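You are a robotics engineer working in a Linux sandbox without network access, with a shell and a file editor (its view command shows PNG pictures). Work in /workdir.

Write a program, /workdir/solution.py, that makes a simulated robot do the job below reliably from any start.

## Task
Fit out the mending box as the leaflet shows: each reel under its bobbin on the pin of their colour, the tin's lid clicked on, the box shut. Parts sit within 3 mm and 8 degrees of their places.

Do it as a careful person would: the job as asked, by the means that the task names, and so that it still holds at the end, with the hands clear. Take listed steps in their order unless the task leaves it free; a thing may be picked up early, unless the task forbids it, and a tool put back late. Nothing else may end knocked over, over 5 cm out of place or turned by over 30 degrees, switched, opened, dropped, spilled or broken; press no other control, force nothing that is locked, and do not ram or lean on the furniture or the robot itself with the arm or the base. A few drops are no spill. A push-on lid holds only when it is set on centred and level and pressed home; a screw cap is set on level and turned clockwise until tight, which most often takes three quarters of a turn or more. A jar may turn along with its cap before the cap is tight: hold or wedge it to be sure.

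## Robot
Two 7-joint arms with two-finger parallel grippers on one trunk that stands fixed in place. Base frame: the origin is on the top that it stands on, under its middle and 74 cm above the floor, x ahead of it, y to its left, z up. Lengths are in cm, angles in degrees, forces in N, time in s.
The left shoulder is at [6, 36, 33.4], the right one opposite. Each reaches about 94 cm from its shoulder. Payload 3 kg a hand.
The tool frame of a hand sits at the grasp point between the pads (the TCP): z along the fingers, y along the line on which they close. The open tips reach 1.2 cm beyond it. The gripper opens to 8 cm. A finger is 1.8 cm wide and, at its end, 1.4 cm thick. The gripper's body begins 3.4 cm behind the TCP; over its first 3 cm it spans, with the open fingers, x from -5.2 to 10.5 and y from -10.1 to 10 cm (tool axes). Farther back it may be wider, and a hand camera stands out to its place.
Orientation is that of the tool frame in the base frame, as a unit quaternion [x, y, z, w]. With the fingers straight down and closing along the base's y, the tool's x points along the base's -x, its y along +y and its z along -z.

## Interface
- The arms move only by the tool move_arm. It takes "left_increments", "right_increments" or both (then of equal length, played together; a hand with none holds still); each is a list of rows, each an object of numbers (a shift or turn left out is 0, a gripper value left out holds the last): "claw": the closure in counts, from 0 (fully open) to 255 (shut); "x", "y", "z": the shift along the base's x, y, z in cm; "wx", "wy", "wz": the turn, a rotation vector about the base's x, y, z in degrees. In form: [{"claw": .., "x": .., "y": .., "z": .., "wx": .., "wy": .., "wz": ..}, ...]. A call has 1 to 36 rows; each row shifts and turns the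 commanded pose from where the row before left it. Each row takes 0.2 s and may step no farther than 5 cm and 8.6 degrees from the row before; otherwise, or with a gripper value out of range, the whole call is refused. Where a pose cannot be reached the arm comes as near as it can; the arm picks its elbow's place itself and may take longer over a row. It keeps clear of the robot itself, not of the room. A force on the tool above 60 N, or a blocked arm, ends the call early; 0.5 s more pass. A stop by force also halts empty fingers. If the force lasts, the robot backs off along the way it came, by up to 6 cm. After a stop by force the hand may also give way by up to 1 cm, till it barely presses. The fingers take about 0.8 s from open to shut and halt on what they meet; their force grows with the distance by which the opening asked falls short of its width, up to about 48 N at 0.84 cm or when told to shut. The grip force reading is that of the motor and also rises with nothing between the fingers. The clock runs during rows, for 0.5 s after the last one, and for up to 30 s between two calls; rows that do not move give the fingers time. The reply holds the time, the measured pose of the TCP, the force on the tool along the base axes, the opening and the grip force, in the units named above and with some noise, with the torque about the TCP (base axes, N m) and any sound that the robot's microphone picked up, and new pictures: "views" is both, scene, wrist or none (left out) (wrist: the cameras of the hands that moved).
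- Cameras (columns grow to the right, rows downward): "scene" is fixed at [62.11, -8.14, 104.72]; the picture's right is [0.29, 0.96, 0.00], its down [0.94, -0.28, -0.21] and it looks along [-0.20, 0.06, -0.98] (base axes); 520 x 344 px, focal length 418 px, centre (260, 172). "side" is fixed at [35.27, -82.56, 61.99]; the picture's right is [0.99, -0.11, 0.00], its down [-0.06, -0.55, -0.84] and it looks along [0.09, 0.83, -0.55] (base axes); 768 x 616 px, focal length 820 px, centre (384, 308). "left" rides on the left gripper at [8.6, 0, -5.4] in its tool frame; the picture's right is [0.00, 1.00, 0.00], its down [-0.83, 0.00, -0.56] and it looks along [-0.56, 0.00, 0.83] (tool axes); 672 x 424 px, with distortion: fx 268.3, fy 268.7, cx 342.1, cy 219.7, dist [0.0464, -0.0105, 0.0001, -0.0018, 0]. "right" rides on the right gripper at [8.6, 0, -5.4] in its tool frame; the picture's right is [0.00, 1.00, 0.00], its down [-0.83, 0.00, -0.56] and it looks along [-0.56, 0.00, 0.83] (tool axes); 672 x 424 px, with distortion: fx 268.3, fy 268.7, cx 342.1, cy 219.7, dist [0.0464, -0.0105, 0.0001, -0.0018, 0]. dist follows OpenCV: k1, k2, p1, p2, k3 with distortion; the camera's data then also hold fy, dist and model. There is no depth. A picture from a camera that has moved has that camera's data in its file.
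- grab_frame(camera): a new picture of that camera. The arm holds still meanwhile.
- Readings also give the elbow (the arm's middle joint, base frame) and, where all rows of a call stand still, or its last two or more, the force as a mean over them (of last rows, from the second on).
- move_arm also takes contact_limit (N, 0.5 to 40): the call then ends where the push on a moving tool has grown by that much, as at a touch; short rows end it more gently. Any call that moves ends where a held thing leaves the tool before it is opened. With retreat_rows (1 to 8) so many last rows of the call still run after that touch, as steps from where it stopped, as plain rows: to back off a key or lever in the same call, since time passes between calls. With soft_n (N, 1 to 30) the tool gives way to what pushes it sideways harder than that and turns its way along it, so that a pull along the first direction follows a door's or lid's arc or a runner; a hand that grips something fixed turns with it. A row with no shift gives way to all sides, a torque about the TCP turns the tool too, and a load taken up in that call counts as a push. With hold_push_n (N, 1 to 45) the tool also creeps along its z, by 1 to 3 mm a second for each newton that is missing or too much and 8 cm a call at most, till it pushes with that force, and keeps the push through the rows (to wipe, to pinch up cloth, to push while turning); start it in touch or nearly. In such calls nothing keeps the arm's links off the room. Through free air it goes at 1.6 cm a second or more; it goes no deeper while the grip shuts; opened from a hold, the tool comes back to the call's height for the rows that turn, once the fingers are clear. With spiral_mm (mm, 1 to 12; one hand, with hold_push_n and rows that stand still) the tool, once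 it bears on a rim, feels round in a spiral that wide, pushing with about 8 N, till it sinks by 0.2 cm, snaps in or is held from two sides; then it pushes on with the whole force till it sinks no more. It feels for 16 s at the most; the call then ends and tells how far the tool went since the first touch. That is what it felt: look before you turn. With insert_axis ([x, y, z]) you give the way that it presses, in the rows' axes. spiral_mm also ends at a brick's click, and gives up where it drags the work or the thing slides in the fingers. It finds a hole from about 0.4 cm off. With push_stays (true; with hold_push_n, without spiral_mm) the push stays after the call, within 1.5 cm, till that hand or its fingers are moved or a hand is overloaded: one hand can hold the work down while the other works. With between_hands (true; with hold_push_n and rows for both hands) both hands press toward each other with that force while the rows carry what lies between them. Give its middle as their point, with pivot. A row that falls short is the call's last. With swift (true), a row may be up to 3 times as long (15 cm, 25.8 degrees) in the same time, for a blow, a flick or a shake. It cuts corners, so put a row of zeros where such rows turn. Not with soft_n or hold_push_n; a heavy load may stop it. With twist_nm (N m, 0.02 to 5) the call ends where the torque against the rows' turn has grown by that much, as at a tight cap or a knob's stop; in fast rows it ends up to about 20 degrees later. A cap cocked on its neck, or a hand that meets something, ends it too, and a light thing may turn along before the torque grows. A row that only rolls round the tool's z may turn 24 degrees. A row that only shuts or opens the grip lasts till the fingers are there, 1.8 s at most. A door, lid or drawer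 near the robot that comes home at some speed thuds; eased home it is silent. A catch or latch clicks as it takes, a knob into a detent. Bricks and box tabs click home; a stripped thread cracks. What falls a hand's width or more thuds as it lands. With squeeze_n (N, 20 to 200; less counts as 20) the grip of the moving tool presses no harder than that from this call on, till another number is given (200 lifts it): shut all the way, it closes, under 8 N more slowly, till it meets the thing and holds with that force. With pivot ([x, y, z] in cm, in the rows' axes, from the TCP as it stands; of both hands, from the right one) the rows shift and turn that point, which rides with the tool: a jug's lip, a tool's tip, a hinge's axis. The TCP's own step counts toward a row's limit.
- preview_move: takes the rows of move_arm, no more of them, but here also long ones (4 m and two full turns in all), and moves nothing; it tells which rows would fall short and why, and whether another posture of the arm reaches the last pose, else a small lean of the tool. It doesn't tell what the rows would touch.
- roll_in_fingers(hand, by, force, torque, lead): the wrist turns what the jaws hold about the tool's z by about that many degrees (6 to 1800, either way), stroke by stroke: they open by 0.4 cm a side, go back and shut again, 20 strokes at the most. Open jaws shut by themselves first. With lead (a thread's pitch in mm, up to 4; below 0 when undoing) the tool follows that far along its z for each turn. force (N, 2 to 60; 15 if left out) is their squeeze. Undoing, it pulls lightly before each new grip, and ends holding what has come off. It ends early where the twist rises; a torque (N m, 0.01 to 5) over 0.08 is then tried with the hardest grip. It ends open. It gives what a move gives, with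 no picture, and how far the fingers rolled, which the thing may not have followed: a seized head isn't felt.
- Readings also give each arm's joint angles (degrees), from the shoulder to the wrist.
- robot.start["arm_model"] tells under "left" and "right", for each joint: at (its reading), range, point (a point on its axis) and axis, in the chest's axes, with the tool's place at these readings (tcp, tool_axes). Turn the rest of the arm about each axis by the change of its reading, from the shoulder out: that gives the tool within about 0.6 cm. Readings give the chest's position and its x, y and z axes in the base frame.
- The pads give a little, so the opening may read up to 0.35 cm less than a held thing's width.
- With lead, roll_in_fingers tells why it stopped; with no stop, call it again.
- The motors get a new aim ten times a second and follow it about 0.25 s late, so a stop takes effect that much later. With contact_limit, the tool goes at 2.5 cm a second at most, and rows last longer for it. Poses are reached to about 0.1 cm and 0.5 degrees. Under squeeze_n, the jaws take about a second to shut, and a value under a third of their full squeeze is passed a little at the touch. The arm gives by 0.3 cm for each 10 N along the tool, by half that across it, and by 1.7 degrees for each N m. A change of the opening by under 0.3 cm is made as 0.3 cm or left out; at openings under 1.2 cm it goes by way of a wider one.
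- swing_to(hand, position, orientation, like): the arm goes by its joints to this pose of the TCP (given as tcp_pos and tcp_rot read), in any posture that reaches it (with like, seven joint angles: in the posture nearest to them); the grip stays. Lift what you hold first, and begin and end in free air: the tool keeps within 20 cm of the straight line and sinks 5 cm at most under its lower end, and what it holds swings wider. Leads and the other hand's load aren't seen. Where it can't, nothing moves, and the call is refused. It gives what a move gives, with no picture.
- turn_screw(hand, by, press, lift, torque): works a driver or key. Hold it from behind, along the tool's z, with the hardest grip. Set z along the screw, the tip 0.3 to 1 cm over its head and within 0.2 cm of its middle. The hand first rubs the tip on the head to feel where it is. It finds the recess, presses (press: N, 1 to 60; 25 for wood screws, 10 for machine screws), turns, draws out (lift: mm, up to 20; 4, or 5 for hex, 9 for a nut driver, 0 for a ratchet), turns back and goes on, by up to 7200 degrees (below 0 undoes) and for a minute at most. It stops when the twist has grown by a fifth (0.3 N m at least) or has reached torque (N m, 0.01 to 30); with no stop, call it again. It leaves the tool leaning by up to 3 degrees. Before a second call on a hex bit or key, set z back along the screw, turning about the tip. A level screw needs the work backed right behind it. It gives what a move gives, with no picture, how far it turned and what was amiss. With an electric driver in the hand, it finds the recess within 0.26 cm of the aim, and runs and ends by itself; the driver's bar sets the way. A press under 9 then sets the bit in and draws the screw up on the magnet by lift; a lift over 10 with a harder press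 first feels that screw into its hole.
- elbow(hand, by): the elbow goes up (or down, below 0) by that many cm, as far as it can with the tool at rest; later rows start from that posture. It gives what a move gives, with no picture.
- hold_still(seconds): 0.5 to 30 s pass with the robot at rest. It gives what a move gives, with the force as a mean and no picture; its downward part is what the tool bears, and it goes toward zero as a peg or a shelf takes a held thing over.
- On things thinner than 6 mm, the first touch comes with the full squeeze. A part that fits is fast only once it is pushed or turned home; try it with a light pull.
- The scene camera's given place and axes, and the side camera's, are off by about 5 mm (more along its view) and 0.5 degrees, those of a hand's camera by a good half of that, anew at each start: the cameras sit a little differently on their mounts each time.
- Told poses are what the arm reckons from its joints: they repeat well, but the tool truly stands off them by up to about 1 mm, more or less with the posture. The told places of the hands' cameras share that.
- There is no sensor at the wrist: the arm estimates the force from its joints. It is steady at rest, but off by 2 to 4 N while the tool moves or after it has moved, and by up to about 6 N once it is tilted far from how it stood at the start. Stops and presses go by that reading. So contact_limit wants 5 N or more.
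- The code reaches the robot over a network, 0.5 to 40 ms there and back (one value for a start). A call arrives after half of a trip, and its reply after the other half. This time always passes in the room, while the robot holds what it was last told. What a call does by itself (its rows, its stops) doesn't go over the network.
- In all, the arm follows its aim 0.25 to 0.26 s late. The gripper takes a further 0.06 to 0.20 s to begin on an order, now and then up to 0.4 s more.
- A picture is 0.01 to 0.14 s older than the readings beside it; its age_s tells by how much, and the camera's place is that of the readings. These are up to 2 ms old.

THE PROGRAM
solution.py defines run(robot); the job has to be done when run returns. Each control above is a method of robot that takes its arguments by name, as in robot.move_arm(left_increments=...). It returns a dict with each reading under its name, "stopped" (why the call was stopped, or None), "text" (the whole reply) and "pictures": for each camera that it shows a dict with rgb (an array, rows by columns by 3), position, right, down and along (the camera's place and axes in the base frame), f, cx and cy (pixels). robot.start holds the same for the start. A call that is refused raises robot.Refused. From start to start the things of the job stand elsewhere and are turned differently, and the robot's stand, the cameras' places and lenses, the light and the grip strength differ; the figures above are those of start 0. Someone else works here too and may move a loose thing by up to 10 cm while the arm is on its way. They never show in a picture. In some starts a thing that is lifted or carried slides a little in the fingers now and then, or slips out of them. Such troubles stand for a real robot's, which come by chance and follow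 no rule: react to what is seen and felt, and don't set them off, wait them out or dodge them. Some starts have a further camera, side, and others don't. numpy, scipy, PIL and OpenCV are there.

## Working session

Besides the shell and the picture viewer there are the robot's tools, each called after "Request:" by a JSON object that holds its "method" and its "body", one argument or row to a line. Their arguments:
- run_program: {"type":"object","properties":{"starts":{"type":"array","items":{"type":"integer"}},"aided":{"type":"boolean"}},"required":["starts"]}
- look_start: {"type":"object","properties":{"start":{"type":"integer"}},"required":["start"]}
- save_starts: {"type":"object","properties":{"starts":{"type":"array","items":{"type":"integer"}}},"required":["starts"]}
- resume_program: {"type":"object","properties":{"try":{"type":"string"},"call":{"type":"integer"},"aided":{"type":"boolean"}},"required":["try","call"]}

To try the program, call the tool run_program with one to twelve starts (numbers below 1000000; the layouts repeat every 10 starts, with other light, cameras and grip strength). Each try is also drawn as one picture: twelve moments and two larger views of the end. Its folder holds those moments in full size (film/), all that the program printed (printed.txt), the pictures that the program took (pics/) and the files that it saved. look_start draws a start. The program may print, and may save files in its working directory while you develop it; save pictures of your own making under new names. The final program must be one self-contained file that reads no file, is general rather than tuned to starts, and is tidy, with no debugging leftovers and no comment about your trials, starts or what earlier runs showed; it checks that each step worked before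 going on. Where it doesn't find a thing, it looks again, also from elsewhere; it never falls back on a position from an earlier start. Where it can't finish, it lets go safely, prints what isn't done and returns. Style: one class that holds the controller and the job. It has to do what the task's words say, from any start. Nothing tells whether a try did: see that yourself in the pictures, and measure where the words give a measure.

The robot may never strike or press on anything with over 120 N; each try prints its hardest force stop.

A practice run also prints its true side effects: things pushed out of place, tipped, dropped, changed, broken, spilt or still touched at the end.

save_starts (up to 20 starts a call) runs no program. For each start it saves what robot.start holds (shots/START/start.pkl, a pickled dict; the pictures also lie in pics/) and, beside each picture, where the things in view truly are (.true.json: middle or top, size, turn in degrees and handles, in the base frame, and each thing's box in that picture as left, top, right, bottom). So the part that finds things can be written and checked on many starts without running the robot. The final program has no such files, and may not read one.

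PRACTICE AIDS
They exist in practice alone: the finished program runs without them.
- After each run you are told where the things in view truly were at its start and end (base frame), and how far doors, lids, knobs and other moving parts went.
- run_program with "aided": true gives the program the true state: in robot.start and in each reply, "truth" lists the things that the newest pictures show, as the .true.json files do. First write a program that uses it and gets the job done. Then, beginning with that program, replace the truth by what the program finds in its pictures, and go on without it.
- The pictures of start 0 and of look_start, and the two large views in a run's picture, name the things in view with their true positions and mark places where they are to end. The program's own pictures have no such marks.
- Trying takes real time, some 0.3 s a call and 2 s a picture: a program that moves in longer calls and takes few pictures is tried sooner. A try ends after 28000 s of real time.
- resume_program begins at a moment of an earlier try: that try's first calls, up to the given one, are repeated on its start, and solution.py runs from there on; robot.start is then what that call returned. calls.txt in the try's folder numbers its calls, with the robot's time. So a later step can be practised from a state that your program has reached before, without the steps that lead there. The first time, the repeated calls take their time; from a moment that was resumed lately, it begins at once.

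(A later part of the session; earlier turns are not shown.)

```bash
cd /workdir && cat src/a_geometry.py src/b_shapes.py
```

```text
"""Fit out the mending box as its leaflet shows, and shut it.

Every thing of the kit has a small model: its edges, its colours and the space
that it takes up. The models are fitted to the hand camera's pictures to find a
thing, to see how it sits in the fingers, and to check it in its place.
Lengths are in cm, angles in degrees, forces in N; poses are 4 x 4 matrices.
"""
from types import SimpleNamespace as Record

import cv2
import numpy as np
from scipy.optimize import least_squares
from scipy.spatial.transform import Rotation

UP = np.array([0.0, 0.0, 1.0])
FINGERS_DOWN = np.diag([-1.0, 1.0, -1.0, 1.0])


# ---------------------------------------------------------------- geometry

def rotation(vector):
    return cv2.Rodrigues(np.radians(np.asarray(vector, float)))[0]


def rotation_vector(matrix):
    return Rotation.from_matrix(matrix[:3, :3]).as_rotvec(degrees=True)


def frame(x=0.0, y=0.0, z=0.0, yaw=0.0, lean=(0, 0, 0)):
    pose = np.eye(4)
    pose[:3, :3] = rotation(UP * yaw) @ rotation(lean)
    pose[:3, 3] = x, y, z
    return pose


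def inverse(pose):
    return np.linalg.inv(pose)


def carry(pose, points):
    return np.asarray(points, float) @ pose[:3, :3].T + pose[:3, 3]


def unit(vectors):
    vectors = np.asarray(vectors, float)
    return vectors / (np.linalg.norm(vectors, axis=-1, keepdims=True) + 1e-12)


def wrap(angle, period=360.0):
    return (angle + period / 2) % period - period / 2


def yaw_of(pose):
    """The part of a pose's turn that is about the vertical."""
    return np.degrees(np.arctan2(pose[1, 0] - pose[0, 1], pose[0, 0] + pose[1, 1]))


def tilt_of(pose):
    return np.degrees(np.arccos(np.clip(pose[2, 2], -1, 1)))


def raised(pose, by):
    return frame(z=by) @ pose


def nudged(pose, step, pivot=(0, 0, 0)):
    """Shift by step[:3] and turn by step[3:] about the body's own point `pivot`."""
    centre = carry(pose, pivot)
    change = np.eye(4)
    change[:3, :3] = rotation(step[3:])
    change[:3, 3] = centre + step[:3] - change[:3, :3] @ centre
    return change @ pose


def nudged_all(poses, steps, pivot):
    """Like `nudged`, for many poses or many steps at once."""
    centres = poses[..., :3, :3] @ pivot + poses[..., :3, 3]
    changes = np.tile(np.eye(4), (len(steps), 1, 1))
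    changes[:, :3, :3] = Rotation.from_rotvec(steps[:, 3:], degrees=True).as_matrix()
    changes[:, :3, 3] = centres + steps[:, :3] - (changes[:, :3, :3] @ centres[..., None])[..., 0]
    return changes @ poses


def changed(record, **fields):
    return Record(**{**vars(record), **fields})


def grid(*axes):
    return np.stack(np.meshgrid(*axes, indexing="ij"), -1).reshape(-1, len(axes)).astype(float)


def span(reach, step):
    count = int(np.ceil(reach / step))
    return np.linspace(-reach, reach, 2 * count + 1)


def brick(x, y, z0, z1, half_x, half_y):
    return Record(pose=frame(x, y, (z0 + z1) / 2), round=False,
                  half=np.array([half_x, half_y, (z1 - z0) / 2]))


def drum(x, y, z0, z1, radius):
    block = brick(x, y, z0, z1, radius, radius)
    block.round = True
    return block


def blocks_at(pose, blocks):
    return [Record(pose=pose @ b.pose, half=b.half, round=b.round) for b in blocks]


def distance_to(points, blocks):
    """Signed distance of each point from the nearest block."""
    nearest = np.full(np.shape(points)[:-1], 99.0)
    for block in blocks:
        local = np.abs((points - block.pose[:3, 3]) @ block.pose[:3, :3])
        if block.round:
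            local = np.stack([np.hypot(local[..., 0], local[..., 1]), local[..., 2]], -1)
        beyond = local - block.half[-local.shape[-1]:]
        gap = np.linalg.norm(np.maximum(beyond, 0), axis=-1) + np.minimum(beyond.max(-1), 0)
        nearest = np.minimum(nearest, gap)
    return nearest


def free_way(eye, points, blocks, margin):
    """The share of the way from the eye to each point that lies before the first block, grown by the margin."""
    share = np.ones(len(points))
    for block in blocks:
        start = (eye - block.pose[:3, 3]) @ block.pose[:3, :3]
        way = (points - eye) @ block.pose[:3, :3] + 1e-9
        half = np.maximum(block.half + margin, 0.01)
        enter = ((-np.sign(way) * half - start) / way).max(1)
        leave = ((np.sign(way) * half - start) / way).min(1)
        if block.round:
            a, b = (way[:, :2] ** 2).sum(1), way[:, :2] @ start[:2]
            root = np.sqrt(np.maximum(b * b - a * (start[:2] @ start[:2] - half[0] ** 2), 0))
            enter, leave = np.maximum(enter, (-b - root) / a), np.minimum(leave, (-b + root) / a)
        share = np.where(np.maximum(enter, 0) < leave, np.minimum(share, enter), share)
    return share


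# ------------------------------------------------------------------ models

# Range of hue, range of saturation and least brightness. A pixel may have several names.
# Steel has no brightness of its own: it only has to stand out from its ground.
COLOURS = {
    "red": (-20, 14, 0.38, 1, 0.12), "orange": (13, 45, 0.4, 1, 0.3), "yellow": (40, 72, 0.42, 1, 0.2),
    "green": (95, 165, 0.25, 1, 0.1), "teal": (160, 203, 0.2, 1, 0.12), "blue": (202, 245, 0.38, 1, 0.12),
    "purple": (275, 352, 0.22, 1, 0.14), "wood": (20, 66, 0.12, 0.72, 0.18), "cream": (25, 85, 0.1, 0.58, 0.25),
    "brown": (2, 42, 0.25, 1, 0.08), "ply": (22, 55, 0.26, 0.72, 0.15), "pale": (0, 360, 0, 0.42, 0.45),
    "steel": (0, 360, 0, 0.3, None),
}
BIT = {name: 1 << i for i, name in enumerate(COLOURS)}


# An edge is a run of rows: point, tangent, the normals of its two faces, and
# whether it is a crease (1) or shows only where it forms the silhouette (0).
def edge_rows(points, tangent, one, other, crease):
    parts = [np.broadcast_to(unit(v), points.shape) for v in (tangent, one, other)]
    return np.hstack([points, *parts, np.full((len(points), 1), float(crease))])


def straight(a, b, one=UP, other=UP, step=0.6):
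    a, b = np.array(a, float), np.array(b, float)
    count = max(3, int(np.linalg.norm(b - a) / step))
    return edge_rows(a + (np.arange(count)[:, None] + 0.5) / count * (b - a), b - a, one, other, 1)


def radials(count, phase=0.0):
    angles = (np.arange(count) + phase) * 2 * np.pi / count
    return np.c_[np.cos(angles), np.sin(angles), np.zeros(count)]


def hoop(x, y, z, radius, one=(0, 1), other=(0, 1), crease=1):
    """A level circle; its faces' normals are given as (outward, upward)."""
    out = radials(int(16 + 16 * radius))
    return edge_rows([x, y, z] + radius * out, np.cross(UP, out),
                     one[0] * out + one[1] * UP, other[0] * out + other[1] * UP, crease)


def border(half_x, half_y, z, one=(0, 1), other=(0, 1)):
    """A level rectangle; its faces' normals are given as (outward, upward)."""
    runs = []
    for out in radials(4):
        ends = [(out + side * np.cross(UP, out)) * [half_x, half_y, 0] + z * UP for side in (-1, 1)]
        runs.append(straight(*ends, one[0] * out + one[1] * UP, other[0] * out + other[1] * UP))
    return np.vstack(runs)


# A patch of colour is a run of rows: point, normal and the colour's bit.
def patch(points, normal, colour):
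    bits = sum(BIT[name] for name in colour.split())
    return np.c_[points, np.broadcast_to(normal, points.shape), np.full(len(points), bits)]


def disc(x, y, z, radius, colour):
    return patch([x, y, z] + 0.7 * radius * radials(8), UP, colour)


def make_shape(edges, patches, blocks, key, symmetry):
    """`key` is the colour that a search starts from; `symmetry` is 0 for round things."""
    edges, patches = np.vstack(edges), np.vstack(patches)
    low, high = edges[:, :3].min(0), edges[:, :3].max(0)
    anchor = patches[patches[:, 6].astype(int) & BIT[key] > 0, :3].mean(0)
    return Record(edges=edges, patches=patches, blocks=blocks, key=BIT[key], anchor=anchor,
                  symmetry=symmetry, middle=(low + high) / 2, half=(high - low) / 2, height=high[2])


def turned(key, profile, drums):
    """A round thing from its profile, foot to top: (radius, height, crease, colour up to the next)."""
    corners = np.array([p[:2] for p in profile], float)
    runs = np.diff(corners, axis=0)
    normals = unit(runs[:, ::-1] * [1, -1])
    edges, patches = [], []
    for i, (radius, z, crease, colour) in enumerate(profile):
        before, after = normals[max(i - 1, 0)], normals[min(i, len(runs) - 1)]
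        if radius > 0:
            edges.append(hoop(0, 0, z, radius, before, after, crease))
        if i == len(runs):
            break
        length = np.linalg.norm(runs[i])
        if abs(after[0]) > 0.3 and length > 0.3:
            out = radials(72)
            faces = [after[0] * radials(72, side) + after[1] * UP for side in (-0.5, 0.5)]
            for share in np.linspace(0, 1, int(length / 0.25) + 2)[1:-1]:
                r, h = corners[i] + share * runs[i]
                edges.append(edge_rows(r * out + h * UP, runs[i][0] * out + runs[i][1] * UP, *faces, 0))
        if colour:
            for k, share in enumerate(np.linspace(0, 1, int(length / 0.7) + 3)[1:-1]):
                r, h = corners[i] + share * runs[i]
                out = radials(12, k / 2)
                patches.append(patch(r * out + h * UP, after[0] * out + after[1] * UP, colour))
    return make_shape(edges, patches, [drum(0, 0, *d) for d in drums], key, 0)


def reel_shape(colour):
    return turned(colour, [(0.4, 0, 1, "wood"), (1.25, 0, 1, ""), (1.25, 0.3, 0, ""), (1.19, 0.3, 1, colour),
                           (1.19, 3.3, 0, ""), (1.25, 3.3, 1, ""), (1.24, 3.6, 1, "wood"), (0.4, 3.6, 1, "")],
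                  [(0, 3.6, 1.22)])


def bobbin_shape(colour):
    return turned(colour, [(0.3, 0, 1, ""), (0.45, 0, 1, colour), (0.9, 0, 1, ""), (1.04, 0.03, 1, colour),
                           (1.04, 1.2, 1, ""), (0.9, 1.23, 1, colour), (0.45, 1.23, 1, ""), (0.3, 1.23, 1, "")],
                  [(0, 1.2, 1.05)])


def divider_shape(half, notches, notch_z):
    """A board 3 cm high and 0.4 cm thick, with notches from its middle to the height notch_z."""
    edges, patches = [], []
    for side in (-1, 1):
        y, face, end = 0.2 * side, (0, side, 0), (side, 0, 0)
        for z, way in ((0, -UP), (3, UP)):
            gaps = [x + d for x in notches for d in (-0.35, 0.35)] if z == notch_z else []
            stops = [0.1 - half, *gaps, half - 0.1]
            for a, b in zip(stops[::2], stops[1::2]):
                edges.append(straight((a, y, z), (b, y, z), way, face, 0.4))
        for x in (-half, half):
            edges.append(straight((x, y, 0.3), (x, y, 2.7), face, (x, 0, 0), 0.3))
        for x in notches:
            for d in (-0.23, 0.23):
                edges.append(straight((x + d, y, 1.5), (x + d, y, 0.3 + 0.8 * notch_z), face, face, 0.3))
        patches.append(patch(grid(span(half - 0.5, 1.3), [y], [1, 2.4]), face, "ply"))
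        patches.append(patch(grid([half * side], [0], [1.5]), end, "ply"))
    patches.append(patch(grid(span(half - 0.5, 2.6), [0], [3]), UP, "ply pale"))
    return make_shape(edges, patches, [brick(0, 0, 0, 3, half, 0.2)], "ply", 180)


def lid_shape():
    knob = turned("wood", [(1.5, 4.25, 1, "wood"), (1.5, 5.31, 1, ""), (1.2, 5.6, 1, "wood pale"), (0, 5.6, 0, "")],
                  [(3.15, 5.31, 1.5)])
    edges = [border(12.8, 8.3, 3.15, other=(1, 0)), border(12.8, 8.3, 0, (1, 0), (0, -1)), knob.edges]
    top = patch(grid([-11.8, -8, -4.5, 4.5, 8, 11.8], [-7.3, -3.5, 3.5, 7.3], [3.15]), UP, "brown")
    return make_shape(edges, [top, top, knob.patches], [brick(0, 0, 0, 3.15, 12.8, 8.3)] + knob.blocks, "wood", 180)


# The box's frame is in the middle of its floor, with the pins on the side of +y.
PINS = {"red": -9.9, "yellow": -6.3, "green": 6.3, "blue": 9.9}
SEATS = {"purple": (-8.1, 2.41), "teal": (0.0, 2.41), "orange": (8.1, 2.51)}
ROW = 3.85
PEG_X, WAX_X, CROSSING_X = -1.8, 1.7, 4.0
PIN_TOP, LIP_TOP, WALL_TOP, BOX_FOOT = 4.9, 3.4, 2.7, -0.52


def box_shape():
    edges = [border(12, 7.5, 0.02), border(12, 7.5, WALL_TOP, (-1, 0), (-1, 0)), border(12, 7.5, LIP_TOP),
             border(12.22, 7.72, LIP_TOP), border(12.8, 8.3, WALL_TOP)]
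    patches = [patch(grid([-10.5, -5.5, -2, 2, 5.5, 10.5], [0.8], [0]), UP, "pale")]
    blocks = [drum(PEG_X, ROW, 0, 1.4, 0.6), drum(WAX_X, ROW, 0, 0.5, 1.57)]
    edges += [hoop(WAX_X, ROW, 0.49, r) for r in (1.41, 1.57)]
    for colour, x in PINS.items():
        edges.append(hoop(x, ROW, 0.02, 1.545))
        patches.append(disc(x, ROW, 0.02, 1.545, colour))
        blocks.append(drum(x, ROW, 0, PIN_TOP, 0.35))
    for colour, (x, radius) in SEATS.items():
        edges += [hoop(x, -ROW, 0.495, r) for r in (radius, radius - 0.14)]
        patches.append(disc(x, -ROW, 0.5, radius, colour))
        blocks.append(drum(x, -ROW, 0, 0.5, radius))
    for side in (-1, 1):
        blocks += [brick(12.4 * side, 0, BOX_FOOT, WALL_TOP, 0.4, 8.3), brick(12.17 * side, 0, 0, LIP_TOP, 0.17, 7.85),
                   brick(0, 7.9 * side, BOX_FOOT, WALL_TOP, 12.8, 0.4), brick(0, 7.67 * side, 0, LIP_TOP, 12.35, 0.17)]
        for d in (-0.46, 0.46):
            blocks.append(brick(11.75 * side, d, 0, 2.4, 0.25, 0.23))
            blocks += [brick(x + d, 7.25 * side, 0, 2.4, 0.23, 0.25) for x in (-CROSSING_X, CROSSING_X)]
    return make_shape(edges, patches, blocks, "teal", 360)


BOX = box_shape()
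BOX_LID = lid_shape()
DIVIDER_FEET = [brick(x, y, 0, 0.8, 0.7, 0.25) for x in (-5.5, 5.5) for y in (-0.5, 0.5)]
THIMBLE = turned("steel", [(0.78, 0, 1, ""), (0.92, 0, 1, ""), (0.97, 0.65, 1, ""), (0.93, 1.6, 1, ""),
                           (0.86, 2.01, 1, "steel"), (0, 2.3, 0, "")], [(0, 2.05, 0.92)])
WAX = turned("cream", [(0, 0, 0, "pale"), (1.1, 0, 1, ""), (1.25, 0.13, 1, "cream"), (1.25, 1.61, 1, ""),
                       (1.07, 1.8, 1, "pale"), (0, 1.8, 0, "")], [(0.1, 1.65, 1.25), (0, 1.8, 1.07)])
CUSHION = turned("purple", [(0, 0, 0, "wood"), (2.0, 0, 0, ""), (2.11, 0.08, 1, "wood"), (2.09, 1.41, 1, ""),
                            (2.15, 1.85, 0, "purple"), (2.08, 2.3, 0, "purple"), (1.85, 2.8, 0, "purple"),
                            (1.15, 3.3, 0, "purple"), (0, 3.5, 0, "")], [(0, 2.2, 2.12), (0, 2.8, 1.8), (0, 3.3, 1.1)])
TIN = turned("teal", [(0, 0, 0, "teal"), (2.0, 0, 0, ""), (2.1, 0.12, 1, "teal"), (2.1, 1.65, 1, ""),
                      (1.95, 1.66, 0, ""), (1.95, 2.23, 1, ""), (1.81, 2.31, 1, ""), (1.45, 2.35, 0, "pale"),
                      (0.95, 2.35, 0, ""), (0.55, 2.35, 1, "pale"), (0.25, 2.35, 0, "")],
             [(0, 1.65, 2.1), (0, 2.25, 1.95)])
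TAPE = turned("orange", [(0, 0, 0, "orange"), (2.0, 0, 1, ""), (2.2, 0.22, 1, "orange"), (2.2, 1.62, 1, ""),
                         (2.0, 1.81, 1, "orange"), (0.7, 1.83, 1, "pale"), (0, 1.83, 0, "")],
              [(0.2, 1.65, 2.2), (0, 1.8, 2.0)])
TIN_LID = turned("teal", [(0, 0, 0, "teal"), (2.28, 0, 1, "teal"), (2.28, 0.85, 0, ""), (2.18, 1.02, 1, "teal"),
                          (0, 1.02, 0, "")], [(0, 0.95, 2.28)])


# The hand's frame is at the grasp point, z up the fingers, x the way that its camera looks.
FINGER_TIP = 1.2


def finger_blocks(width):
    blocks = []
    for side in (-1, 1):
        shank = brick(0, 0, -1.3, 1.3, 1.15, 0.5)
        shank.pose = frame(0, side * (width / 2 + 1.6), 1.6, lean=(-36 * side, 0, 0))
        blocks += [brick(0, side * (width / 2 + 0.7), -FINGER_TIP, 0.8, 1.2, 0.7), shank]
    return blocks


def finger_points(width):
    """Points on the outsides of the fingers."""
    profile = [(0, -1.2), (0.45, -1.2), (0.9, -1.2), (1.35, -1.2), (1.38, -0.7), (1.4, -0.2), (1.45, 0.2),
               (1.55, 0.6), (1.75, 1.0), (2.0, 1.4), (2.2, 1.8), (2.45, 2.2), (2.6, 2.8), (2.65, 3.4)]
    return np.array([(x, side * (width / 2 + y), z) for y, z in profile for side in (-1, 1) for x in span(0.95, 0.5)])


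PALM_POINTS = np.vstack([grid(span(2.4, 0.6), span(10, 0.6), [3.4]), grid([3, 4, 5.2], span(2.4, 0.8), [4]),
                         grid([-3.2, 3.2], span(10.4, 2), [6, 10]), grid([-10.5, -9.2, -8, -6.8], span(2.2, 1.1), [4.2]),
                         grid([-12.2], span(2.2, 1.1), [7, 9]), grid([-5, 5], [-5, 5], [16, 22, 28])])
# The lines between the black pads and the white fingers, with the hand fully open.
PAD_LINES = np.vstack([straight(a, b, step=0.1) for y in (-4.77, 4.77) for a, b in
                       (((-1.139, y, 0.5), (-1.139, y, -0.6)), ((-1.0, y, 0.669), (0.7, y, 0.669)))])


def grips(thing):
    """The ways to take a thing: the hand's pose in its frame before and after the pads square it, and the width.

    A grip whose drawback is under 1 lets the thing go straight into the box.
    """
    def grip(pose, drawback, width=thing.width, roll=0):
        skew = frame(z=-0.6, lean=(roll, 0, 0)) @ frame(z=0.6)
        return Record(pose=pose @ skew, squared=pose, width=width, drawback=drawback + abs(roll) / 14)

    x, _, z = thing.grip
    if thing.board:
        along = [(frame(yaw=yaw) @ frame(x + shift), abs(shift) / 1.9) for yaw in (0, 180) for shift in (0, -2, 2, -4)]
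        return ([grip(at @ frame(z=z), drawback, roll=roll) for at, drawback in along for roll in span(45, 15)]
                + [grip(at @ frame(z=1.5, lean=(side, 0, 0)) @ frame(z=lift), 2 + lift + drawback / 4, 3.0, roll)
                   for at, drawback in along for side, lift, roll in grid([-90, 90], [0.6, 1.08], span(24, 12))])
    if thing.shape.symmetry:
        return [grip(frame(z=z, yaw=yaw), 0) for yaw in (-90, 90)]
    waist = thing.shape.blocks[0].pose[2, 3]
    pitches = [pitch for pitch in range(-180, 180, 5) if abs(pitch) > 5 and tilt_of(thing.pose) > 5]
    return ([grip(frame(z=z + lift, yaw=yaw), 3 * lift) for yaw, lift in grid(range(0, 360, 10), [0, 0.3])]
            + [grip(frame(z=waist, yaw=yaw, lean=(0, pitch, 0)) @ frame(z=lift), 1 + abs(pitch) / 20 + lift)
               for yaw, pitch, lift in grid(range(0, 360, 10), pitches, [0.3, 0.6, 0.9])])


def kit():
    """The things to fit, in the leaflet's order.

    home: its pose in the box. grip: the usual grasp point in its own frame. entry: how far above
    its home it first meets what guides it. snug: from how far above its home it may be pushed.
    """
    def thing(name, shape, home, grip, width, entry, snug):
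        return Record(name=name, shape=shape, home=home, grip=grip, width=width, entry=entry, snug=snug,
                      board="divider" in name, two_faced=any(word in name for word in ("reel", "bobbin", "wax", "tin's")),
                      pose=None, berth=None, lost=True, done=False)

    def seat(colour, z=0.02):
        return frame(SEATS[colour][0], -ROW, z)

    long, short = divider_shape(11.95, [-CROSSING_X, CROSSING_X], 3), divider_shape(7.45, [0], 0)
    return [
        thing("long divider", long, frame(), (0, 0, 2.6), 0.4, LIP_TOP, 1.8),
        *[thing(f"{which} short divider", short, frame(x, yaw=90), (-1.7, 0, 2.6), 0.4, LIP_TOP, 1.8)
          for which, x in (("first", -CROSSING_X), ("second", CROSSING_X))],
        *[thing(f"{colour} reel", reel_shape(colour), frame(x, ROW, 0.02), (0, 0, 3.0), 2.5, PIN_TOP, 0)
          for colour, x in PINS.items()],
        *[thing(f"{colour} bobbin", bobbin_shape(colour), frame(x, ROW, 3.62), (0, 0, 1.35), 2.1, PIN_TOP - 3.6, 0)
          for colour, x in PINS.items()],
        thing("thimble", THIMBLE, frame(PEG_X, ROW), (0, 0, 1.85), 1.85, 1.4, 0),
        thing("wax cake", WAX, frame(WAX_X, ROW, 0.02), (0, 0, 1.9), 2.5, 0.5, 0),
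        thing("pincushion", CUSHION, seat("purple"), (0, 0, 1.9), 4.3, 0.5, 0),
        thing("button tin", TIN, seat("teal"), (0, 0, 1.9), 4.2, 0.5, 0),
        thing("tape measure", TAPE, seat("orange"), (0, 0, 1.9), 4.4, 0.5, 0),
        thing("tin's lid", TIN_LID, seat("teal", 1.64), (0, 0, 1.35), 4.57, 0.75, 0.45),
        thing("box's lid", BOX_LID, frame(z=WALL_TOP), (0, 0, 4.75), 3.0, LIP_TOP - WALL_TOP, 0.45)]
```

```bash
cd /workdir && cat src/c_vision.py
```

```text
# ------------------------------------------------------------------ vision

def camera_pose(picture):
    left, _, right = np.linalg.svd(np.array([picture[k] for k in ("right", "down", "along")], float).T)
    pose = frame(*picture["position"])
    pose[:3, :3] = left @ right
    return pose


def make_view(picture, pose, blocks=()):
    """A picture with its camera, its colour names, its edge directions and what stands before it."""
    image = np.asarray(picture["rgb"], np.float32)
    smooth = cv2.GaussianBlur(image, (0, 0), 0.7)
    hue, saturation, value = cv2.split(cv2.cvtColor(smooth / 255, cv2.COLOR_RGB2HSV))
    names = np.zeros(hue.shape, np.int32)
    ground = cv2.medianBlur(np.uint8(255 * value.clip(0, 1)), 101) / 255
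    for name, (h0, h1, s0, s1, darkest) in COLOURS.items():
        lit = abs(value - ground) > 0.04 + 0.2 * ground if darkest is None else value >= darkest
        names += BIT[name] * (((hue - h0) % 360 <= h1 - h0) & (saturation >= s0) & (saturation <= s1) & lit)
    gx, gy = cv2.Scharr(smooth, -1, 1, 0) / 32, cv2.Scharr(smooth, -1, 0, 1) / 32
    xx, xy, yy = (gx * gx).sum(2), (gx * gy).sum(2), (gy * gy).sum(2)
    grain = max(9.0, 6 * float(np.percentile(xx + yy, 30)))
    level = cv2.dilate(xx + yy, np.ones((3, 3), np.uint8)) + grain
    return Record(image=image, names=names, lines={0: np.dstack([xx - yy, 2 * xy]) / level[..., None]},
                  grain=np.sqrt(grain), pose=pose, blocks=list(blocks), depth=np.full((1, 1), np.inf),
                  focal=np.array([picture["f"], picture.get("fy", picture["f"])], float),
                  centre=np.array([picture["cx"], picture["cy"]], float),
                  dist=np.array(picture.get("dist", np.zeros(5)), float))


def project(view, points, pose=None):
    pose = view.pose if pose is None else pose
    local = (points - pose[:3, 3]) @ pose[:3, :3]
    depth = np.maximum(local[..., 2], 0.05)
    x, y = np.clip(local[..., 0] / depth, -3, 3), np.clip(local[..., 1] / depth, -3, 3)
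    k1, k2, p1, p2, k3 = view.dist
    r2 = np.minimum(x * x + y * y, 4)
    gain = 1 + r2 * (k1 + r2 * (k2 + r2 * k3))
    bent = [x * gain + 2 * p1 * x * y + p2 * (r2 + 2 * x * x), y * gain + p1 * (r2 + 2 * y * y) + 2 * p2 * x * y]
    return np.stack(bent, -1) * view.focal + view.centre


def rays(view, pixels):
    lens = np.array([[view.focal[0], 0, view.centre[0]], [0, view.focal[1], view.centre[1]], [0, 0, 1]])
    flat = cv2.undistortPoints(np.array(pixels, float).reshape(-1, 1, 2), lens, view.dist)[:, 0]
    return unit(np.c_[flat, np.ones(len(flat))]) @ view.pose[:3, :3].T


def on_level(view, pixels, z):
    """Where the pixels' rays meet the level z."""
    ways = rays(view, pixels)
    return view.pose[:3, 3] + ways * (z - view.pose[2, 3]) / np.minimum(ways[:, 2:], -1e-3)


def with_depth(view, blocks):
    """The view with, for every third pixel, the distance to the first of the blocks."""
    rows, columns = (np.arange(0, size, 3) for size in view.names.shape)
    eye = view.pose[:3, 3]
    depth = 100 * free_way(eye, eye + 100 * rays(view, grid(rows, columns)[:, ::-1]), view.blocks + blocks, 0)
    return changed(view, depth=depth.reshape(len(rows), -1))


def in_picture(view, pixels, rim=4):
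    rows, columns = view.names.shape
    return np.all((pixels > rim) & (pixels < [columns - 1 - rim, rows - 1 - rim]), axis=-1)


def pixel_values(image, pixels):
    whole = np.rint(pixels).astype(int)
    return image[whole[..., 1].clip(0, image.shape[0] - 1), whole[..., 0].clip(0, image.shape[1] - 1)]


def in_sight(view, shape, pose, points, blocks):
    """Which of a shape's own points are in the picture with nothing before them."""
    eye, world = view.pose[:3, 3], carry(pose, points)
    free = (free_way(carry(inverse(pose), eye), points, shape.blocks, -0.09),
            free_way(eye, world, view.blocks, -0.1), free_way(eye, world, blocks, 0.03))
    return in_picture(view, project(view, world)) & (np.min(free, axis=0) == 1)


def outline(view, shape, pose, blocks=()):
    """The edge rows of a shape that the view shows."""
    rows = shape.edges
    sight = unit(carry(inverse(pose), view.pose[:3, 3]) - rows[:, :3])
    one, other = (sight * rows[:, 6:9]).sum(1) > 0, (sight * rows[:, 9:12]).sum(1) > 0
    rows = rows[np.where(rows[:, 12] > 0, one | other, one ^ other) & (abs((sight * rows[:, 3:6]).sum(1)) < 0.97)]
    return rows[in_sight(view, shape, pose, rows[:, :3], blocks)]


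def carry_all(poses, points):
    return points @ poses[:, :3, :3].transpose(0, 2, 1) + poses[:, None, :3, 3]


def edge_pixels(view, rows, poses):
    """The pixels of edge rows under each of the poses, and the edges' directions there."""
    pixels = project(view, carry_all(poses, rows[:, :3]))
    return pixels, unit(project(view, carry_all(poses, rows[:, :3] + 0.01 * rows[:, 3:6])) - pixels)


def agreement(view, pixels, way, blur):
    """From -1 to 1, how clearly the picture has an edge along `way` at each pixel."""
    if blur not in view.lines:
        view.lines[blur] = cv2.GaussianBlur(view.lines[0], (0, 0), blur)
    lines = pixel_values(view.lines[blur], pixels) * in_picture(view, pixels, 1)[..., None]
    return lines[..., 0] * (way[..., 1] ** 2 - way[..., 0] ** 2) - lines[..., 1] * 2 * way[..., 0] * way[..., 1]


def edge_scores(view, rows, poses, blur=0):
    """For each pose, how well the rows lie on the picture's edges; all directions count alike."""
    if len(rows) == 0:
        return np.zeros(len(poses))
    parallel = (abs(rows[:, 3:6] @ rows[:, 3:6].T) > 0.9).sum(1)
    return np.average(agreement(view, *edge_pixels(view, rows, poses), blur), axis=1, weights=1 / (parallel + 10))


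def colour_scores(views, patches, poses):
    """For each pose, the share of the patches in sight that show their colour."""
    points = carry_all(poses, patches[:, :3])
    normals = patches[:, 3:6] @ poses[:, :3, :3].transpose(0, 2, 1)
    right = seen = turned_to = 0
    for view in views:
        pixels, sight = project(view, points), view.pose[:3, 3] - points
        distance = np.linalg.norm(sight, axis=2)
        facing = np.clip((sight * normals).sum(2) / distance - 0.05, 0, 0.4)
        weight = facing * in_picture(view, pixels, 0) * (distance < pixel_values(view.depth, pixels / 3))
        right += (weight * (pixel_values(view.names, pixels) & patches[:, 6].astype(int) > 0)).sum(1)
        seen, turned_to = seen + weight.sum(1), turned_to + facing.sum(1)
    return right / np.maximum(seen, 0.6 / np.sqrt(len(views)) * turned_to + 1e-6)


def trace(view, rows, pose, reach):
    """For each edge row the picture's edge within `reach` pixels: model points, pixels and normals."""
    if len(rows) == 0:
        return Record(points=np.zeros((0, 3)), pixels=np.zeros((0, 2)), normals=np.zeros((0, 2)))
    pixels, way = (part[0] for part in edge_pixels(view, rows, pose[None]))
    normals = way[:, ::-1] * [-1, 1]
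    steps = span(reach + 1, 0.25)
    profile = 0
    for aside in (-1, 0, 1):
        at = np.float32((pixels + aside * way)[:, None] + steps[:, None] * normals[:, None])
        profile += cv2.remap(view.image, at[..., 0], at[..., 1], cv2.INTER_CUBIC, borderMode=cv2.BORDER_REPLICATE) / 3
    slope, steps = np.linalg.norm(profile[:, 6:] - profile[:, :-6], axis=2), steps[4:-4]
    before, here, after = slope[:, :-2], slope[:, 1:-1], slope[:, 2:]
    merit = np.sqrt(here) * np.exp(-(steps / reach) ** 2) * (here >= before) * (here > after) * (here > 2 * view.grain)
    best = np.arange(len(rows)), merit.argmax(1)
    offset = steps[best[1]] + 0.125 * (before - after)[best] / np.minimum((before - 2 * here + after)[best], -1e-6)
    found = merit[best] > 0
    return Record(points=rows[found, :3], pixels=(pixels + offset[:, None] * normals)[found], normals=normals[found])


def misses(view, traced, pose, camera=None):
    return ((project(view, carry(pose, traced.points), camera) - traced.pixels) * traced.normals).sum(1)


def fit(views, shape, pose, slack, blocks=(), axes=np.eye(3), reaches=(3, 2, 1.5)):
    """Draw a shape's outline onto the pictures' edges.

    `slack` tells how far the pose is expected to shift along, and turn about, the given axes.
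    """
    basis = np.kron(np.eye(2), axes) * slack
    basis = basis[:, np.asarray(slack) > 0]
    change = np.zeros(basis.shape[1])

    def posed(values):
        return nudged(pose, basis @ values, shape.middle)

    def errors(values, traces):
        trial = posed(values)
        return np.concatenate([misses(view, traced, trial) for view, traced in zip(views, traces)])

    for reach in reaches:
        now = posed(change)
        traces = [trace(view, outline(view, shape, now, blocks), now, reach) for view in views]
        for _ in range(3):
            error = errors(change, traces)
            slopes = np.array([errors(change + d, traces) - error for d in 1e-3 * np.eye(len(change))]) / 1e-3
            weighted = slopes / (1 + (4 * error / reach) ** 2)
            change = change - np.linalg.solve(weighted @ slopes.T + np.eye(len(change)), weighted @ error + change)
    return posed(change)


def judge(views, shape, pose, blocks=()):
    """A sighting: the pose, and from 0 to 1 how well its edges and colours agree with the pictures."""
    marks, weights, seen = [], [], 0
    for view in views:
        rows = outline(view, shape, pose, blocks)
        patches = shape.patches[in_sight(view, shape, pose, shape.patches[:, :3], blocks)]
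        marks.append([edge_scores(view, rows, pose[None])[0], colour_scores([view], patches, pose[None])[0]])
        weights.append((len(rows) / np.linalg.norm(view.pose[:3, 3] - pose[:3, 3])) ** 2 + 1e-9)
        seen += len(rows)
    edges, colours = np.average(marks, axis=0, weights=weights) * [min(1, seen / 20), 1]
    return Record(pose=pose, edges=edges, colours=colours, score=max(edges, 0) * colours, seen=seen)


def best_of(views, shape, pose, poses, blur, blocks=()):
    """Of some poses near a given one, the one that fits the edges best."""
    scores = 0
    for view in views:
        rows = outline(view, shape, pose, blocks)
        scores += len(rows) * edge_scores(view, rows[::1 + len(rows) // 150], poses, blur)
    return poses[scores.argmax()]


def home_in(view, shape, pose, blocks=(), height=0.1):
    """Refine the rough pose of a thing at rest whose height is known to within `height`."""
    middle = carry(pose, shape.middle)
    sight = middle - view.pose[:3, 3]
    pixel = np.linalg.norm(sight) / view.focal[0]
    turns = bool(shape.symmetry) or abs(pose[2, 2]) < 0.99
    degree = np.degrees(1 / shape.half.max())
    stages = [(max(0.6, 3 * pixel), 2 * pixel, 2), (2 * pixel, 0.7 * pixel, 0.7)]
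    if shape.half[1] > 5:
        stages.insert(0, (2.5, 4 * pixel, 3))
    for reach, step, blur in stages:
        yaws = span(reach * degree, step * degree) if turns else [0]
        steps = grid(span(reach, step), span(reach, step), [0], [0], [0], yaws)
        pose = best_of([view], shape, pose, nudged_all(pose, steps, shape.middle), blur, blocks)
        if height > 0.15:
            steps = np.outer(span(height, 0.1), np.r_[sight / sight[2], 0, 0, 0])
            pose = best_of([view], shape, pose, nudged_all(pose, steps, shape.middle), blur, blocks)
    return judge([view], shape, fit([view], shape, pose, (1, 1, height / 3, 0, 0, 10 * turns), blocks), blocks)


def search(view, shape, rests, near, radius, blocks=(), height=0.1, count=4):
    """Sightings of a shape within `radius` of `near`, best first.

    `rests` are the poses, on the vertical through the origin, in which it may lie.
    """
    pixels = np.argwhere(view.names[::2, ::2] & shape.key)[:, ::-1] * 2
    if len(pixels) == 0:
        return []
    poses, scores, seeds = [], [], {}
    for rest in rests:
        anchor = carry(rest, shape.anchor)
        level = round(anchor[2], 1)
        if level not in seeds:
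            seeds[level] = seed_places(on_level(view, pixels, level)[:, :2], near[:2], radius + np.hypot(*anchor[:2]),
                                       0 if shape.symmetry else shape.half[0])
        trials = np.tile(rest, (len(seeds[level]), 1, 1))
        trials[:, :2, 3] += seeds[level] - anchor[:2]
        if len(trials):
            trials = trials[colour_scores([view], shape.patches[::5], trials) > 0.4]
        if len(trials):
            poses.append(trials)
            scores.append(colour_scores([view], shape.patches, trials) - 0.6 * rim_scores(view, shape, trials)[1])
    if not poses:
        return []
    poses, scores = np.vstack(poses), np.concatenate(scores)
    middles = carry_all(poses, shape.middle[None])[:, 0]
    sightings = []
    while len(sightings) < count and scores.max() > 0.2:
        best = scores.argmax()
        sightings.append(home_in(view, shape, poses[best], blocks, height))
        alike = poses[:, :3, 2] @ poses[best, :3, 2] > 0.8
        scores[alike & (np.linalg.norm(middles - middles[best], axis=1) < 1.0)] = 0
    return sorted(sightings, key=lambda sighting: -sighting.score)


def identify(views, shape, rests, near, radius, blocks):
    """The sightings from each view, checked against all the views and clear of the blocks, best first."""
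    sightings = []
    for view in views:
        for sighting in search(view, shape, rests, near, radius, blocks, count=6):
            if sighting.score > 0.2:
                pose = fit(views, shape, sighting.pose, (1, 1, 0.03, 0, 0, 5 * bool(shape.symmetry)), blocks)
                gaps = distance_to(carry(pose, shape.edges[:, :3]), blocks)
                if gaps.min() > -0.25 and np.median(gaps) > 0.15:
                    sightings.append(judge(views, shape, pose, blocks))
    return sorted(sightings, key=lambda sighting: -sighting.score)


def scatter(shape, poses, spread, dice):
    """The poses, each shifted and turned at random so that the shape's rim moves by about `spread`."""
    levers = np.sqrt((shape.half ** 2).sum() - shape.half ** 2)
    steps = dice.normal(0, spread, (len(poses), 6)) * dice.random((len(poses), 1))
    turns = np.degrees(steps[:, 3:] / levers) * [1, 1, bool(shape.symmetry)]
    return nudged_all(poses, np.c_[steps[:, :3], (poses[:, :3, :3] @ turns[..., None])[..., 0]], shape.middle)


def polish(views, shape, pose, blocks, spread=0.4):
    """Refine, in all six ways, a pose that may be off by about `spread`."""
    dice = np.random.default_rng(0)
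    blocks = [block for block in blocks if distance_to(pose[:3, 3], [block]) < shape.half.max() + 7]
    for reach in np.geomspace(spread, 0.12, int(3 + 7 * spread)):
        poses = scatter(shape, np.tile(pose, (250, 1, 1)), reach, dice)
        pose = best_of(views, shape, pose, poses, min(round(0.5 + 4 * reach, 1), 4), blocks)
    return judge(views, shape, fit(views, shape, pose, (0.3, 0.3, 0.3, 8, 8, 8), blocks), blocks)


def overlaps(shape, poses, blocks):
    """For each pose, how deep the shape lies in the blocks."""
    points = shape.edges[::1 + len(shape.edges) // 16, :3]
    core = shape.half.min() - distance_to(carry_all(poses, shape.middle[None]), blocks)
    return np.c_[-distance_to(carry_all(poses, points), blocks), core - 0.5].max(1).clip(0)


def hunt(views, shape, near, turns, blocks, solids, count=24):
    """Sightings of a thing that may lie at any height near a place on the ground, turned anyhow.

    Poses are drawn where two views show its key colour, bred by colour and silhouette, and judged by their edges.
    """
    dice, views = np.random.default_rng(0), [with_depth(view, blocks) for view in views]
    places = near + grid(span(20, 0.5), span(20, 0.5), np.arange(0, 6 + shape.height, 0.5))
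    votes = 0
    for view in views:
        pixels = project(view, places)
        free = np.linalg.norm(places - view.pose[:3, 3], axis=1) < pixel_values(view.depth, pixels / 3)
        key = np.float32(view.names & shape.key > 0)
        spots = key * (2.2 - cv2.blur(key, (int(45 * shape.half[0]),) * 2)) - 0.6
        votes += (free & in_picture(view, pixels)) * pixel_values(spots, pixels)
    odds = (votes - 1).clip(0, 2) ** 2 + 1e-9
    poses = dice.choice(turns, 60000)
    poses[:, :3, 3] = dice.choice(places, len(poses), p=odds / odds.sum()) - poses[:, :3, :3] @ shape.anchor
    poses[:, :3, 3] += dice.uniform(-0.3, 0.3, (len(poses), 3))
    poses = poses[np.argsort(-colour_scores(views, shape.patches[::5], poses))[:12000]]
    size = np.sqrt(shape.half.max())
    blur = round(1.7 * size)
    for kept, spread in ((300, 0.6), (150, 0.5), (60, 0.4), (40, 0.3), (count, 0)):
        edges, spills = np.mean([rim_scores(view, shape, poses, blur) for view in views], axis=0)
        scores = colour_scores(views, shape.patches, poses) + blur * edges - 0.4 * spills - 0.5 * overlaps(shape, poses, solids)
        marks = np.c_[carry_all(poses, shape.middle[None])[:, 0] / size, 1.5 * poses[:, :3, 2],
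                      size * poses[:, :3, 0] * bool(shape.symmetry)]
        leaders = []
        for _ in range(kept):
            leaders.append(scores.argmax())
            apart = marks - marks[leaders[-1]]
            scores -= (np.linalg.norm(apart, axis=1) < 1) + 0.03 * (np.linalg.norm(apart[:, :3], axis=1) < 1.5)
        poses = poses[leaders]
        if spread:
            poses = np.vstack([poses, scatter(shape, np.repeat(poses, 4000 // kept, axis=0), spread * size, dice)])
    return [polish(views, shape, pose, blocks, 0.35 * size) for pose in poses]


def likeliest(sightings, shape, solids):
    """The best of some sightings, marked down for how little shows of it and how deep it lies in the solids."""
    depths = overlaps(shape, np.array([sighting.pose for sighting in sightings]), solids)
    marked = [changed(s, score=s.score * min(1, s.seen / 200) ** 0.5 * np.clip(1.5 - 2 * depth, 0, 1))
              for s, depth in zip(sightings, depths)]
    return max(marked, key=lambda sighting: sighting.score)


def seed_places(points, near, radius, grow, step=0.35):
    """The nodes of a grid within `radius` of `near` that lie within `grow` of any of the points."""
    half = int((radius + grow) / step) + 1
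    cells = np.rint((points - near) / step).astype(int)
    cells = cells[np.abs(cells).max(1) <= half] + half
    marks = np.zeros((2 * half + 1,) * 2, np.uint8)
    marks[cells[:, 0], cells[:, 1]] = 1
    marks = cv2.dilate(marks, cv2.getStructuringElement(cv2.MORPH_ELLIPSE, (2 * int(grow / step) + 3,) * 2))
    offsets = (np.argwhere(marks) - half) * step
    return near + offsets[np.linalg.norm(offsets, axis=1) <= radius]


def rim_scores(view, shape, poses, blur=2):
    """For each pose, how well its silhouette lies on edges, and how much key colour spills beyond it."""
    creases = shape.edges[shape.edges[:, 5] == 0, :3]
    pixels = project(view, carry_all(poses, creases[::1 + len(creases) // 90]))
    ways = radials(16)[:, :2]
    rim = np.take_along_axis(pixels, (pixels @ ways.T).argmax(1)[..., None], axis=1)
    distance = np.linalg.norm(carry_all(poses, shape.middle[None]) - view.pose[:3, 3], axis=2)
    beyond = pixel_values(view.names, rim + 0.55 * view.focal[0] / distance[..., None] * ways)
    chords = np.roll(rim, 1, axis=1) - rim
    on_rim = rim + np.multiply.outer([0.2, 0.5, 0.8], chords)
    edges = agreement(view, on_rim, unit(chords), blur) * (distance < pixel_values(view.depth, on_rim / 3) + shape.half[0] / 3)
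    return (np.average(edges.mean(0), axis=1, weights=np.linalg.norm(chords, axis=2) + 1e-6),
            (beyond & shape.key > 0).mean(1))
```

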